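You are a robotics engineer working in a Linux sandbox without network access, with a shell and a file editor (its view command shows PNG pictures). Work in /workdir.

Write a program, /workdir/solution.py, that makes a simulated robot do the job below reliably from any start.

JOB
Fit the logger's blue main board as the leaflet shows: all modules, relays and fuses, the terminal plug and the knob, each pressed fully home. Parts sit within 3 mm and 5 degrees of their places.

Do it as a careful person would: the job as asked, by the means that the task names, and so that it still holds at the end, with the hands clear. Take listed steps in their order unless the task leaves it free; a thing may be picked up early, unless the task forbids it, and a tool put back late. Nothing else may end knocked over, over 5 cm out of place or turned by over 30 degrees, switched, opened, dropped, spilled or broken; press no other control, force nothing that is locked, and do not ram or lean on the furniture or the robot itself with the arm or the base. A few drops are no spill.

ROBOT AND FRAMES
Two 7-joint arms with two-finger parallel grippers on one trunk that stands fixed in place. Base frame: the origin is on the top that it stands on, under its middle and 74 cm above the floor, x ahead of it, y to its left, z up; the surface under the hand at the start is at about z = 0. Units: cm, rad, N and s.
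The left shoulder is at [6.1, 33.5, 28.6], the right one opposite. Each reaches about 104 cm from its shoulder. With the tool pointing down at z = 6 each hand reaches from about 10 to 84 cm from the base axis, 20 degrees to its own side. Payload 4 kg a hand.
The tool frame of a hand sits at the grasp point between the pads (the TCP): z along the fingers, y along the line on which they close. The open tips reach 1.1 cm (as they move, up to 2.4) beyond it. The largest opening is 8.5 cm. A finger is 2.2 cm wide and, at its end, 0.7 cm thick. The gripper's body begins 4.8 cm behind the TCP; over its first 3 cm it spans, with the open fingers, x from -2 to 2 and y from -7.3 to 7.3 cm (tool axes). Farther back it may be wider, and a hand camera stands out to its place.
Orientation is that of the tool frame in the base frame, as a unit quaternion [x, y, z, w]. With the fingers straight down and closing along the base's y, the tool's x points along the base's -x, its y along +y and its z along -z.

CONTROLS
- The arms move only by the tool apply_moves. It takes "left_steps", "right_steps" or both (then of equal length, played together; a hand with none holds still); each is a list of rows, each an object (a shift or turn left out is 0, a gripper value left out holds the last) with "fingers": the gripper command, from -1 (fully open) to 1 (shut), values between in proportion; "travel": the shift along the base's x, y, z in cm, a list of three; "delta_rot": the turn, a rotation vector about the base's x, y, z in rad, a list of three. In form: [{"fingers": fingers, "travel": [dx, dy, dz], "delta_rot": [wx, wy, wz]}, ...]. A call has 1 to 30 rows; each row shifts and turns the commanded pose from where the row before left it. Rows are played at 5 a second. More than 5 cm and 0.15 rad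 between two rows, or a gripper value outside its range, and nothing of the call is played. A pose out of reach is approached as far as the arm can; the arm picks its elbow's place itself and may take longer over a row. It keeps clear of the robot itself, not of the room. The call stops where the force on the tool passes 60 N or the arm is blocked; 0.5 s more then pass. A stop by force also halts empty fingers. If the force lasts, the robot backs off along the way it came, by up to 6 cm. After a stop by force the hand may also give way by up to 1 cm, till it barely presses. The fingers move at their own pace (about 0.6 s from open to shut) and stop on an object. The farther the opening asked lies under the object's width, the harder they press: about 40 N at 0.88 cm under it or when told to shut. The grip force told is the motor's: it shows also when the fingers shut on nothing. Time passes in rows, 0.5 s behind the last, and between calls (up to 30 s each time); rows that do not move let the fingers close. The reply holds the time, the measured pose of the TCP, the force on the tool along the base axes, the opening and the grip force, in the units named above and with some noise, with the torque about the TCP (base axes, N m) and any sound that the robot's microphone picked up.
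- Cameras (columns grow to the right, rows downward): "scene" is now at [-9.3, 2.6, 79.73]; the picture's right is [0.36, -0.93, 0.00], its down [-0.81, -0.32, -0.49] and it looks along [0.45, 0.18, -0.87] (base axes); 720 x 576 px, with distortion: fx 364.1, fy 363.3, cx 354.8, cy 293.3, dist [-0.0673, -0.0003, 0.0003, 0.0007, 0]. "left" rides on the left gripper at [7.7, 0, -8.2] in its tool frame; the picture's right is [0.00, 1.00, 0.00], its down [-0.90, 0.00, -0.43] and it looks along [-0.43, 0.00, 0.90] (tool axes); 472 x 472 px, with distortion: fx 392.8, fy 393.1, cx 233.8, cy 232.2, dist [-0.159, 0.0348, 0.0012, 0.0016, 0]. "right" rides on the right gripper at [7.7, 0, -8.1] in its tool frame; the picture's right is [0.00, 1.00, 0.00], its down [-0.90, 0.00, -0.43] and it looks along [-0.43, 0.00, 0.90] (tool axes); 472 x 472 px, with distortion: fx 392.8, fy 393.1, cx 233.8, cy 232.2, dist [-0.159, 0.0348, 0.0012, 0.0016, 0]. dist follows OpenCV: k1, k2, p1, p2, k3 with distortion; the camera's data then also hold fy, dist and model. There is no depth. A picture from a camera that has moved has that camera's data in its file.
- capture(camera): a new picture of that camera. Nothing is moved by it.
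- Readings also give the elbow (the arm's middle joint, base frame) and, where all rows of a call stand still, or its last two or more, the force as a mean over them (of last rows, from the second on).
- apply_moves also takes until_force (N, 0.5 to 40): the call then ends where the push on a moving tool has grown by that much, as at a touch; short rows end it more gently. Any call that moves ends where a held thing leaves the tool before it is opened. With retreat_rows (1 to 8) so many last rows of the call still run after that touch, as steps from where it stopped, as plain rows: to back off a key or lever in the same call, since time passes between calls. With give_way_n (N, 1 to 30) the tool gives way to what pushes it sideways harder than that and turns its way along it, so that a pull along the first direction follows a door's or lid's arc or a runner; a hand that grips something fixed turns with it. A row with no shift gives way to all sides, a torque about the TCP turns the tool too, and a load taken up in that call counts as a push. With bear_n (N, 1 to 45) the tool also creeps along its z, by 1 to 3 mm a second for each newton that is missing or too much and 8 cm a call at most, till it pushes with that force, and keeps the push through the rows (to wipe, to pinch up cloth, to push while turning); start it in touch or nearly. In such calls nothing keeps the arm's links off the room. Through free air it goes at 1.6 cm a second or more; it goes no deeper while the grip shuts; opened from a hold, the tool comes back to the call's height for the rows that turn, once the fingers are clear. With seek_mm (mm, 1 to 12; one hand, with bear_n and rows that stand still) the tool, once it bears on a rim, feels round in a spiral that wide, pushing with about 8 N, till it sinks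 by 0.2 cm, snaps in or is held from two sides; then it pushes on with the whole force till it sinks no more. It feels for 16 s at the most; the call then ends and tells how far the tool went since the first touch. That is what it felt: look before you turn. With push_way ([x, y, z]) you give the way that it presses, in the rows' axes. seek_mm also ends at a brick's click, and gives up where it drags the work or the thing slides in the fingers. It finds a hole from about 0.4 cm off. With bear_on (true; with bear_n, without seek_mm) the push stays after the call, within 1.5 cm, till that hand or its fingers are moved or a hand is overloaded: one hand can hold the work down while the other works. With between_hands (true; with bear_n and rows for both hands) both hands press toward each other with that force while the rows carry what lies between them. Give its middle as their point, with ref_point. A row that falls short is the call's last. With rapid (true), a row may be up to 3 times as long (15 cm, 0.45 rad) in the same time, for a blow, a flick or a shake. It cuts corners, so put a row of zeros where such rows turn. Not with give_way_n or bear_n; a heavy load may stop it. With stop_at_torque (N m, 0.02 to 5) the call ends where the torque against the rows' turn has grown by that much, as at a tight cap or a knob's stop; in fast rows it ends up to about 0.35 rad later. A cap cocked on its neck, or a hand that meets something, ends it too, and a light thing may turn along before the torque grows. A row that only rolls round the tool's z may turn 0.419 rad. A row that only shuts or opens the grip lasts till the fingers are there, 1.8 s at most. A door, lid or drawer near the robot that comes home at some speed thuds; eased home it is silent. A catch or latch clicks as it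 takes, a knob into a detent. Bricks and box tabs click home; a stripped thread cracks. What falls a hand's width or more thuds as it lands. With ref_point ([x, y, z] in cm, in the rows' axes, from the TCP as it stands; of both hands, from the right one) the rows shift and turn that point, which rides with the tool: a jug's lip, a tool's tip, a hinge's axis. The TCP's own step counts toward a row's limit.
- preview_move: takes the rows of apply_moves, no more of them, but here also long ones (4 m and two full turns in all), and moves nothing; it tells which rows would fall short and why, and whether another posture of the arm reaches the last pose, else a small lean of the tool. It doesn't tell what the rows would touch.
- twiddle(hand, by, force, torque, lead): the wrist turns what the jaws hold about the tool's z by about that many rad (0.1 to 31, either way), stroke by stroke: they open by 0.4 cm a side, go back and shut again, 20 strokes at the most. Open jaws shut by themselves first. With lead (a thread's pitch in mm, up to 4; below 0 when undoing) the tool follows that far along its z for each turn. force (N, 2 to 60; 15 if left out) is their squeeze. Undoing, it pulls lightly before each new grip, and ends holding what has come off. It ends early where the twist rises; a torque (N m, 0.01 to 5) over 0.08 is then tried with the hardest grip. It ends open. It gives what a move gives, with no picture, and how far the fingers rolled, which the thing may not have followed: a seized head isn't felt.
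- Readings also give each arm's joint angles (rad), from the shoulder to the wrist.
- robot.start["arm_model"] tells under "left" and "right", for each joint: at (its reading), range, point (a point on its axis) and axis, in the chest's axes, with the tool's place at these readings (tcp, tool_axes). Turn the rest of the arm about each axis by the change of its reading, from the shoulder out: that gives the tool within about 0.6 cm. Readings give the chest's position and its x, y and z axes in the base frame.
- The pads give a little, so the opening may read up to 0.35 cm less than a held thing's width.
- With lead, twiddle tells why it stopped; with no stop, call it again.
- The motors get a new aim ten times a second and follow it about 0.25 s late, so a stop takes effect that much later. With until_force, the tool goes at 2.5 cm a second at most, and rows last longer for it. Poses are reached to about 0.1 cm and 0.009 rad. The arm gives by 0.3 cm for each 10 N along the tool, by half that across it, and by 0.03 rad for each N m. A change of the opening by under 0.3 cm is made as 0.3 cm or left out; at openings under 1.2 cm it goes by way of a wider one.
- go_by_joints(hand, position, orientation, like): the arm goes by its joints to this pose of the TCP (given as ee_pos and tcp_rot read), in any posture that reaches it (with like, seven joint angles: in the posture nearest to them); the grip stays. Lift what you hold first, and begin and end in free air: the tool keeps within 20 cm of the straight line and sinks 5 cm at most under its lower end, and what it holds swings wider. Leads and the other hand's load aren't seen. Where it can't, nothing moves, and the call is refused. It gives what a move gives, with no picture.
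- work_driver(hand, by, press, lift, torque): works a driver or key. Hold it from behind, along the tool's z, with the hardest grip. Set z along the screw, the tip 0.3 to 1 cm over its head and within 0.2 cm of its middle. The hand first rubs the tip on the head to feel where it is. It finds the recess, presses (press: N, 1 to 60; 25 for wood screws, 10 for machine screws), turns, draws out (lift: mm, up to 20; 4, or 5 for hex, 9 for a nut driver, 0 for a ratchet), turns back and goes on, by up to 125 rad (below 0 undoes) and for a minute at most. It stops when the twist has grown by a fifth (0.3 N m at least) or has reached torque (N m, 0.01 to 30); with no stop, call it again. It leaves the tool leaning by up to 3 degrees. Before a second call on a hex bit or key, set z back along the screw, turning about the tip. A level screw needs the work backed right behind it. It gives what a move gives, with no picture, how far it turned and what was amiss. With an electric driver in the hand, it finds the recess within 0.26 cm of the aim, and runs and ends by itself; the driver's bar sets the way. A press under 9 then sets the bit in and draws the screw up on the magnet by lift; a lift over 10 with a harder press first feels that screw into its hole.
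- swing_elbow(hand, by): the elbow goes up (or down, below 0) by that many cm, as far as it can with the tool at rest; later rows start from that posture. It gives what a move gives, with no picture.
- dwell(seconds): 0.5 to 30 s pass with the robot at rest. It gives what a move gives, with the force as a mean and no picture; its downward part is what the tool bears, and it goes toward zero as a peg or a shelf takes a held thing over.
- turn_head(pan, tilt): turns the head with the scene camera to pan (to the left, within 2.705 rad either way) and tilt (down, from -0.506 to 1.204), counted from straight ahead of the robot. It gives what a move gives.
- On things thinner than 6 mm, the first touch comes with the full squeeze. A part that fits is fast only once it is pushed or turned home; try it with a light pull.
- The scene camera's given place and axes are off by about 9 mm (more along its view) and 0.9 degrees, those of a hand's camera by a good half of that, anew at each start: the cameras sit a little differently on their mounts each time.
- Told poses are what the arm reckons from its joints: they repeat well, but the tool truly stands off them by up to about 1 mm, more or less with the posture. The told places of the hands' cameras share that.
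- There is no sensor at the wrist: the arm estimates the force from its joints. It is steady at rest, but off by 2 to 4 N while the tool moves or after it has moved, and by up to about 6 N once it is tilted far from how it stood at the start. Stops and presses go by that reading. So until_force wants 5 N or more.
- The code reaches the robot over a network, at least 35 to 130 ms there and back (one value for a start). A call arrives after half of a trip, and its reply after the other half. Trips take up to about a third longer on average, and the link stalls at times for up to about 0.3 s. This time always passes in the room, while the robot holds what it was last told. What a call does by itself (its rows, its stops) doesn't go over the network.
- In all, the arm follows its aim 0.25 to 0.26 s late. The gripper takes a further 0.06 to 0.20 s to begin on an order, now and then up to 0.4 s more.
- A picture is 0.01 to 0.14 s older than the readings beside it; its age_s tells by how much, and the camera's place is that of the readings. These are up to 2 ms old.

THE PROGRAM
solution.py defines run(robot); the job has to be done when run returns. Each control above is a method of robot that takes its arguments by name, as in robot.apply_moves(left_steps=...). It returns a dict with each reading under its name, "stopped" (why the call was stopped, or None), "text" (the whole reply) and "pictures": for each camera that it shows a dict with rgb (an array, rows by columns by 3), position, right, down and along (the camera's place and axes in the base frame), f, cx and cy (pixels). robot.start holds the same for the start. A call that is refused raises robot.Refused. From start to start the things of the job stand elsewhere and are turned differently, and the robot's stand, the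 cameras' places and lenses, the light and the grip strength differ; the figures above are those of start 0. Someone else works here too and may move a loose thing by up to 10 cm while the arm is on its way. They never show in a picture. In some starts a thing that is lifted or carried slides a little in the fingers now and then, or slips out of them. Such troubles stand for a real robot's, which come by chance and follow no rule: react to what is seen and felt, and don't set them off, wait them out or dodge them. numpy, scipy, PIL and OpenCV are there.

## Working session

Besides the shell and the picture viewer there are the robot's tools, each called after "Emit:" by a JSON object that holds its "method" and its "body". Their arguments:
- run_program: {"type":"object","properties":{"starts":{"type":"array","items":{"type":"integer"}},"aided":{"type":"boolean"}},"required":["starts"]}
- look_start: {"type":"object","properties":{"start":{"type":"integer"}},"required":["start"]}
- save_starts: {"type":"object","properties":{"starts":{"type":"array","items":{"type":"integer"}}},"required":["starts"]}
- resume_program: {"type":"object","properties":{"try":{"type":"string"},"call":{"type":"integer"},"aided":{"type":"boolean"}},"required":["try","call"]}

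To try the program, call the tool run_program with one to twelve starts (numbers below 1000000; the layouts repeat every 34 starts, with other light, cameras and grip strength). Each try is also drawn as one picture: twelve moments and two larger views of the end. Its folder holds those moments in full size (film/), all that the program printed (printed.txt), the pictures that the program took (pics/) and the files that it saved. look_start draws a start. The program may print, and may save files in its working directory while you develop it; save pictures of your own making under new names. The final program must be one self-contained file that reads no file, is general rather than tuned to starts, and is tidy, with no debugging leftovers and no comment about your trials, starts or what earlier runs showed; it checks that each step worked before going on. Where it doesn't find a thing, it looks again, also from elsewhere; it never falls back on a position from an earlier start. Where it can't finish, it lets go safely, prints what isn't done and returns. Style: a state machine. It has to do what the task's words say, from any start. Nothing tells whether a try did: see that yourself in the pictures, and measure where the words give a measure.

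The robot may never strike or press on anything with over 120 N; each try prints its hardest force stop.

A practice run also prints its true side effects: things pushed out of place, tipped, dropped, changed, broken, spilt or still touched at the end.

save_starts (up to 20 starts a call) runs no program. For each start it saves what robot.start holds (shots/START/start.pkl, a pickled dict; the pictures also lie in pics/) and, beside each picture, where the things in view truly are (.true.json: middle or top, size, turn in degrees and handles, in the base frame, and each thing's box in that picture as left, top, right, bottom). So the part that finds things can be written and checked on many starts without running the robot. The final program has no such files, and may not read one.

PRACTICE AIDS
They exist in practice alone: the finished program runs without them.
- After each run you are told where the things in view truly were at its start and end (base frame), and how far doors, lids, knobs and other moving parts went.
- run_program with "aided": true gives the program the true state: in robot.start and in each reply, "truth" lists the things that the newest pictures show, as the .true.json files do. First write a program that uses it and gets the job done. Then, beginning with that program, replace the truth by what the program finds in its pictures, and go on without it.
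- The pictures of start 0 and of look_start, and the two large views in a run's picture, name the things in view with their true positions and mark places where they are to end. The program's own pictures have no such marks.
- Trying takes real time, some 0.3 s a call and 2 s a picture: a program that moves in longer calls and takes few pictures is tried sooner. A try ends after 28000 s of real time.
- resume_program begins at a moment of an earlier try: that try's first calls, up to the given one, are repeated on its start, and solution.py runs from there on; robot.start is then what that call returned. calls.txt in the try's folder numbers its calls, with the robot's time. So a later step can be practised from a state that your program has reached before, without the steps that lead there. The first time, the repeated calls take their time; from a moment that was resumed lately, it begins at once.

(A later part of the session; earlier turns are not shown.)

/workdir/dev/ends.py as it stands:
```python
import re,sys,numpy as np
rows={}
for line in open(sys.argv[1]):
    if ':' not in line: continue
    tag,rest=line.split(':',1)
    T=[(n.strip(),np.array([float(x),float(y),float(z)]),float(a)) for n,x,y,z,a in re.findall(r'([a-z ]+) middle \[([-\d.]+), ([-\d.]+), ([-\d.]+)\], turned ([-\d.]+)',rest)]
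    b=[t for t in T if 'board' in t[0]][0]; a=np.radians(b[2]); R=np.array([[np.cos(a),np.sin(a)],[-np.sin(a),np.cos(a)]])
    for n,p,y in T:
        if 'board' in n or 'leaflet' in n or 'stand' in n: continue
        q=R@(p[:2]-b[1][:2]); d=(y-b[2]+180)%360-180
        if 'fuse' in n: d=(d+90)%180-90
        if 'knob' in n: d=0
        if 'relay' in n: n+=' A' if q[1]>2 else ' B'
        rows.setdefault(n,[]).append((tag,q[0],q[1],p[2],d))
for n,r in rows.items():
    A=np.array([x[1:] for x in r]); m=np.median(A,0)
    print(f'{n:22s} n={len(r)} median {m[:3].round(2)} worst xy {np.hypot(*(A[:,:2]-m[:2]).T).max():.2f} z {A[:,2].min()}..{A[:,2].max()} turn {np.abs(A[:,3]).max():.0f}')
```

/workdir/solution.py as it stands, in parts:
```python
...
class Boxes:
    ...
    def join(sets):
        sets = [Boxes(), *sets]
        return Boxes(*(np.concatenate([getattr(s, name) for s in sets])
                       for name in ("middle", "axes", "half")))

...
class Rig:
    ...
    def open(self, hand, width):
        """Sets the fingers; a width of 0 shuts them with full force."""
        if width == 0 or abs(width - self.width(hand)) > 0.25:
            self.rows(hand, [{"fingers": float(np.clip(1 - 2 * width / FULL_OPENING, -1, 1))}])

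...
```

```bash
cd /workdir
cat > /tmp/raw.txt <<'EOF'
138 18.4 -9.7 2.1 -91 22.3 -3.6 3.0 -91 17.1 -3.1 3.0 -91 22.1 -11.2 3.4 -91 17.0 -10.5 3.0 -91 22.4 -17.0 4.0 -91 18.0 -16.9 4.0 -91 13.2 -1.0 3.3 -91 13.1 -5.0 3.2 -92 13.1 -10.4 3.2 -91 13.8 -17.2 3.9 44
139 22.3 -3.6 2.1 -87 25.8 2.8 3.0 -87 20.5 2.9 2.9 -87 26.1 -4.9 3.4 -87 20.9 -4.5 3.1 -87 22.5 -10.8 4.0 -87 26.8 -10.6 4.0 -87 16.4 4.7 3.2 -85 16.7 0.7 3.2 -88 17.0 -4.7 3.2 -87 18.3 -11.4 3.9 77
140 29.7 1.8 2.1 -85 33.0 8.3 3.0 -85 27.8 8.2 3.0 -84 33.7 0.8 3.4 -85 28.4 0.9 3.1 -85 34.6 -5.1 4.1 -86 30.3 -5.4 4.1 -85 23.6 9.9 3.3 94 23.9 6.0 3.2 -84 24.5 0.5 3.2 -85 26.0 -6.2 3.9 136
141 18.1 -0.3 2.1 -112 23.9 4.1 3.0 -112 19.2 6.3 2.9 -112 21.1 -3.0 3.4 -112 16.5 -0.5 3.0 -112 15.2 -6.9 4.0 -112 19.3 -8.5 4.0 -111 16.2 9.7 3.2 -114 14.8 6.0 3.2 -112 12.9 1.0 3.2 -112 11.2 -5.7 3.9 -39
143 26.9 -2.1 2.1 -90 30.7 4.2 3.0 -90 25.5 4.5 2.9 -90 30.7 -3.4 3.4 -90 25.5 -2.9 3.1 -90 26.7 -9.3 4.0 -90 31.1 -9.3 4.0 -90 21.5 6.5 3.2 -90 21.5 2.5 3.3 -92 21.6 -2.9 3.2 -90 22.5 -9.7 3.9 150
149 22.6 5.2 2.1 -156 29.8 4.3 3.0 -156 28.0 9.2 3.0 -155 22.8 1.1 3.4 -156 21.3 6.1 3.1 -155 15.9 2.4 4.1 -156 17.7 -1.6 4.1 -156 28.2 13.6 3.2 -154 24.5 12.0 3.2 -156 19.7 9.7 3.2 -156 13.8 6.1 3.9 115
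151 27.5 -25.0 2.1 -90 31.3 -18.8 3.0 -90 26.1 -18.4 2.9 -90 31.3 -26.4 3.4 -90 26.1 -25.8 3.1 -90 31.7 -32.2 4.0 -90 27.3 -32.2 4.0 -90 22.1 -16.4 3.2 -91 22.1 -20.4 3.2 90 22.2 -25.8 3.2 -90 23.1 -32.6 3.9 74
152 27.5 -14.5 2.1 -89 31.2 -8.3 3.0 -89 26.0 -7.9 3.0 -89 31.3 -15.9 3.4 -89 26.1 -15.3 3.1 -89 31.9 -21.6 4.0 -89 27.5 -21.7 4.0 -89 21.9 -6.1 3.2 -90 22.0 -10.1 3.2 90 22.2 -15.5 3.2 -89 23.3 -22.2 3.9 117
153 29.6 -21.4 2.1 -95 34.0 -15.6 3.0 -95 28.8 -14.8 3.0 -95 33.3 -23.1 3.4 -95 28.2 -22.1 3.1 -94 28.8 -28.6 4.0 -96 33.2 -29.0 4.0 -96 25.0 -12.4 3.3 85 24.7 -16.4 3.2 85 24.3 -21.8 3.2 -95 24.6 -28.6 3.9 -129
155 22.3 10.9 2.1 171 27.9 6.2 3.0 171 29.0 11.3 2.9 172 20.4 7.3 3.4 172 21.7 12.4 3.1 172 15.2 12.1 4.0 172 14.6 7.8 4.0 171 31.6 14.9 3.2 -8 27.6 15.5 3.2 172 22.3 16.2 3.2 171 15.4 16.3 3.9 76
156 25.4 5.9 2.1 -88 29.0 12.2 3.0 -88 23.8 12.5 3.0 -88 29.2 4.6 3.4 -88 24.0 5.1 3.1 -88 29.8 -1.1 4.0 -88 25.4 -1.2 4.0 -88 19.7 14.4 3.2 -88 19.8 10.4 3.2 -86 20.1 5.0 3.2 -88 21.2 -1.8 3.9 83
157 28.9 -20.9 2.1 -88 32.5 -14.6 3.0 -89 27.3 -14.4 3.0 -88 32.8 -22.2 3.4 -88 27.5 -21.8 3.0 -88 29.0 -28.1 4.0 -89 33.3 -28.0 4.0 -88 23.2 -12.5 3.2 94 23.4 -16.6 3.2 93 23.6 -21.9 3.2 -88 24.8 -28.7 3.9 -90
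158 30.0 1.4 2.1 -103 35.1 6.6 3.0 -103 30.1 8.1 3.0 -103 33.3 -0.8 3.4 -103 28.4 0.9 3.1 -103 28.1 -5.6 4.0 -103 32.4 -6.6 4.0 -103 26.6 10.9 3.2 -104 25.7 7.1 3.2 79 24.6 1.8 3.2 -103 23.9 -5.0 3.9 46
159 22.7 29.1 2.1 -106 28.1 34.0 3.0 -106 23.2 35.8 2.9 -106 26.0 26.7 3.4 -105 21.2 28.7 3.0 -106 24.8 21.1 4.0 -106 20.6 22.2 4.0 -106 19.9 38.9 3.2 -105 18.8 35.0 3.2 -107 17.4 29.8 3.3 -106 16.4 23.0 3.9 151
160 17.8 7.1 2.1 -93 21.9 13.1 3.0 -93 16.7 13.8 2.9 -93 21.5 5.5 3.4 -93 16.4 6.4 3.1 -93 17.2 -0.1 4.0 -93 21.6 -0.3 4.0 -93 12.8 16.0 3.2 87 12.6 11.9 3.2 -93 12.5 6.6 3.2 -93 13.0 -0.3 3.9 165
161 30.7 3.1 2.1 -95 35.0 8.9 3.0 -95 29.9 9.8 2.9 -95 34.4 1.3 3.4 -95 29.3 2.4 3.1 -94 34.3 -4.5 4.0 -95 29.9 -4.1 4.0 -95 26.1 12.1 3.2 86 25.7 8.1 3.2 -95 25.4 2.7 3.2 -95 25.7 -4.1 3.9 8
162 18.4 7.9 2.1 79 13.4 2.5 3.0 78 18.4 1.1 2.9 79 14.9 10.0 3.4 79 19.9 8.4 3.0 79 15.7 15.8 4.0 78 20.0 14.9 4.0 79 22.0 -1.6 3.1 -101 22.8 2.3 3.2 -102 23.7 7.6 3.2 79 24.2 14.5 3.9 61
164 30.6 6.1 2.1 85 26.2 0.2 3.0 85 31.4 -0.6 2.9 85 27.0 7.8 3.4 85 32.1 6.7 3.0 85 27.1 13.7 4.0 85 31.5 13.3 4.0 85 35.2 -3.0 3.2 84 35.6 1.0 3.1 85 36.0 6.3 3.2 85 35.7 13.2 3.9 114
165 28.1 -3.8 2.1 -88 31.7 2.5 3.0 -88 26.5 2.7 2.9 -88 31.9 -5.1 3.4 -88 26.7 -4.7 3.1 -88 28.1 -11.0 4.0 -88 32.5 -10.9 4.0 -88 22.4 4.6 3.1 -88 22.5 0.5 3.1 -88 22.8 -4.8 3.2 -88 24.0 -11.6 3.9 166
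166 29.1 -15.5 2.1 -90 33.0 -9.3 3.0 -90 27.8 -8.9 2.9 -91 32.9 -16.9 3.4 -90 27.7 -16.3 3.0 -91 28.9 -22.7 4.0 -90 33.3 -22.7 4.0 -90 23.8 -6.9 3.2 -90 23.7 -10.9 3.2 -91 23.8 -16.2 3.2 -90 24.7 -23.1 3.9 -91
168 30.6 4.6 2.1 -91 34.5 10.7 3.0 -91 29.3 11.2 2.9 -91 34.3 3.1 3.4 -91 29.2 3.8 3.0 -91 30.2 -2.6 4.0 -91 34.6 -2.7 4.0 -91 25.3 13.2 3.2 -91 25.2 9.2 3.2 -92 25.3 3.9 3.2 -91 26.0 -2.9 3.9 -166
169 21.7 -15.2 2.1 -7 16.0 -10.7 3.0 -7 15.0 -15.8 3.0 -7 23.5 -11.6 3.4 -7 22.3 -16.7 3.1 -6 28.8 -16.3 4.0 -7 29.3 -11.9 4.0 -7 12.5 -19.6 3.1 -7 16.5 -20.0 3.2 -6 21.8 -20.6 3.2 -7 28.7 -20.5 3.9 82
EOF
python3 - <<'EOF'
N=['blue main board','display module','controller module','red driver module','purple shunt module','orange relay','orange relay','red blade fuse','blue blade fuse','green terminal plug','silver knob']
with open('/tmp/eall.txt','w') as f:
    f.write(open('/tmp/e047.txt').read())
    for l in open('/tmp/raw.txt'):
        w=l.split(); v=w[1:]; assert len(v)==44
        f.write(w[0]+': '+'; '.join(f'{n} middle [{v[4*i]}, {v[4*i+1]}, {v[4*i+2]}], turned {v[4*i+3]} degrees' for i,n in enumerate(N))+'\n')
EOF
python3 dev/ends.py /tmp/eall.txt
echo; echo "setbacks by kind:"; cat runs/04[6-9]_*/printed.txt | sed 's/Setback ([a-z ]*): //' | sort | uniq -c | sort -rn
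echo "tries with a slip-out:"; grep -l "slipped out" runs/04[6-9]_*/printed.txt | wc -l
echo "tries with any setback:"; grep -l "Setback" runs/04[6-9]_*/printed.txt | wc -l
for d in runs/04[6-9]_*; do cmp -s $d/solution.py solution.py || echo "differs: $d"; done; ls -d runs/04[6-9]_* | wc -l
grep -nE "open\(|pickle|truth|imread|imwrite|np\.load|sys\.path" solution.py | head
```

```text
display module         n=28 median [-6.2  3.8  3. ] worst xy 0.10 z 3.0..3.0 turn 1
controller module      n=28 median [-6.58 -1.39  2.9 ] worst xy 0.13 z 2.9..3.0 turn 1
red driver module      n=28 median [1.4 3.8 3.4] worst xy 0.12 z 3.4..3.4 turn 1
purple shunt module    n=28 median [ 0.82 -1.39  3.1 ] worst xy 0.11 z 3.0..3.1 turn 1
orange relay A         n=28 median [7.23 4.2  4.  ] worst xy 0.13 z 4.0..4.1 turn 1
orange relay B         n=28 median [ 7.21 -0.2   4.  ] worst xy 0.17 z 4.0..4.1 turn 1
red blade fuse         n=28 median [-8.6 -5.4  3.2] worst xy 0.15 z 3.1..3.3 turn 3
blue blade fuse        n=28 median [-4.59 -5.4   3.2 ] worst xy 0.12 z 3.1..3.3 turn 2
green terminal plug    n=28 median [ 0.8 -5.3  3.2] worst xy 0.15 z 3.2..3.3 turn 0
silver knob            n=28 median [ 7.6 -4.4  3.9] worst xy 0.16 z 3.9..3.9 turn 0

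setbacks by kind:
     34 All parts are fitted.
     13 it has slipped out of the fingers.
     12 it can't be made out.
      7 the fingers did not close on the part as planned.
      5 it is no longer where it was.
      2 the part is not in the fingers as it should be.
      1 there is no room for the fingers.
      1 no posture for the hand.
tries with a slip-out:
10
tries with any setback:
23
34
2107:    def open(self, hand, width):
2292:                self.rig.open(hand, width)
2612:        rig.open(hand, move.width + GAPE)
2627:        rig.open(hand, 0)
2633:            rig.open(hand, move.width + GAPE)
2675:        rig.open(hand, self.move.width + GAPE)
2860:                rig.open(hand, min(rig.width(hand) + GAPE, FULL_OPENING))
```

View /workdir/runs/049_start168/film.png

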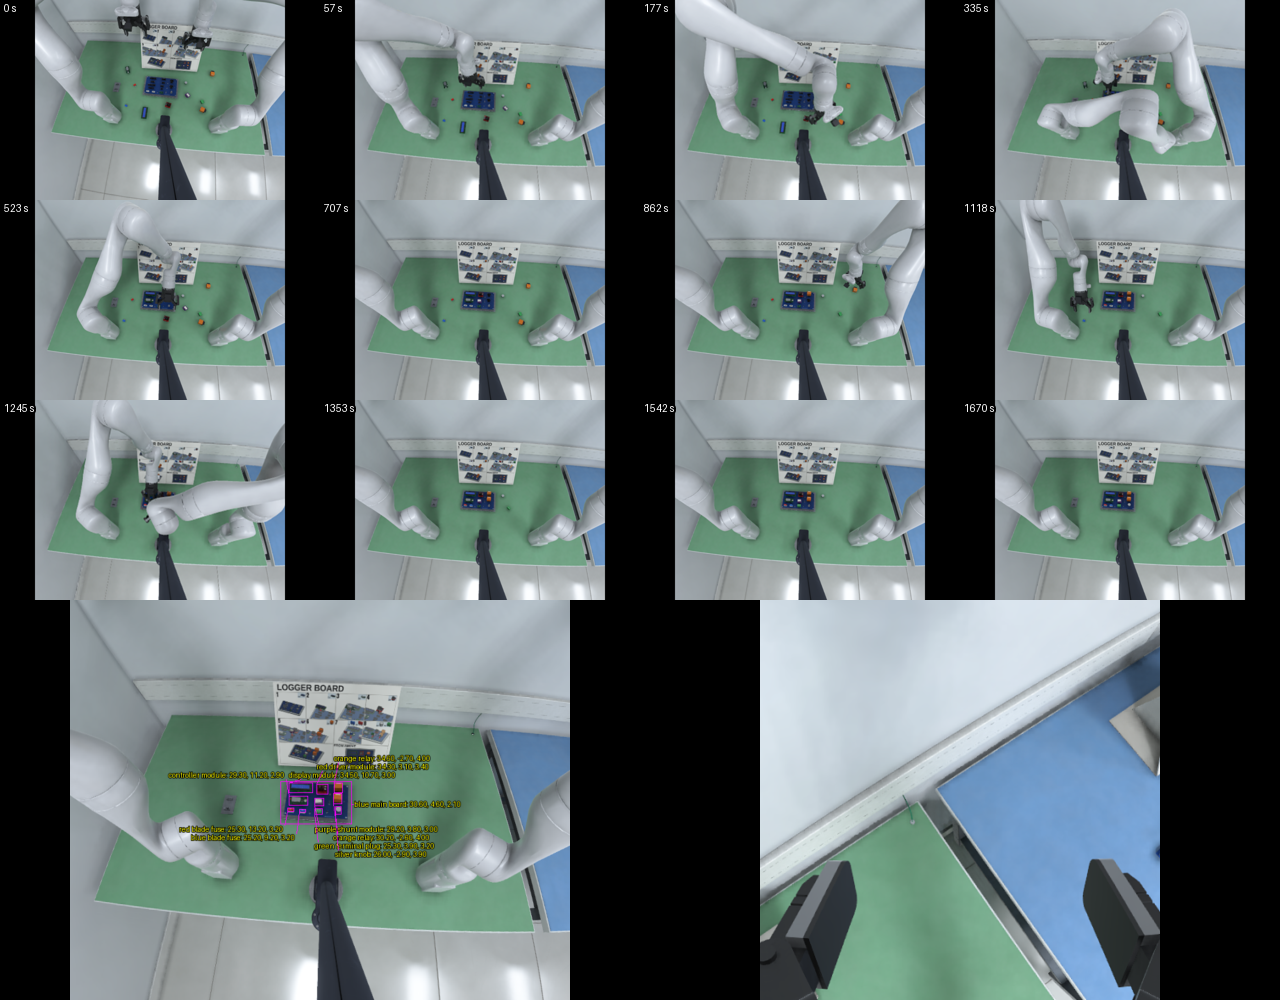

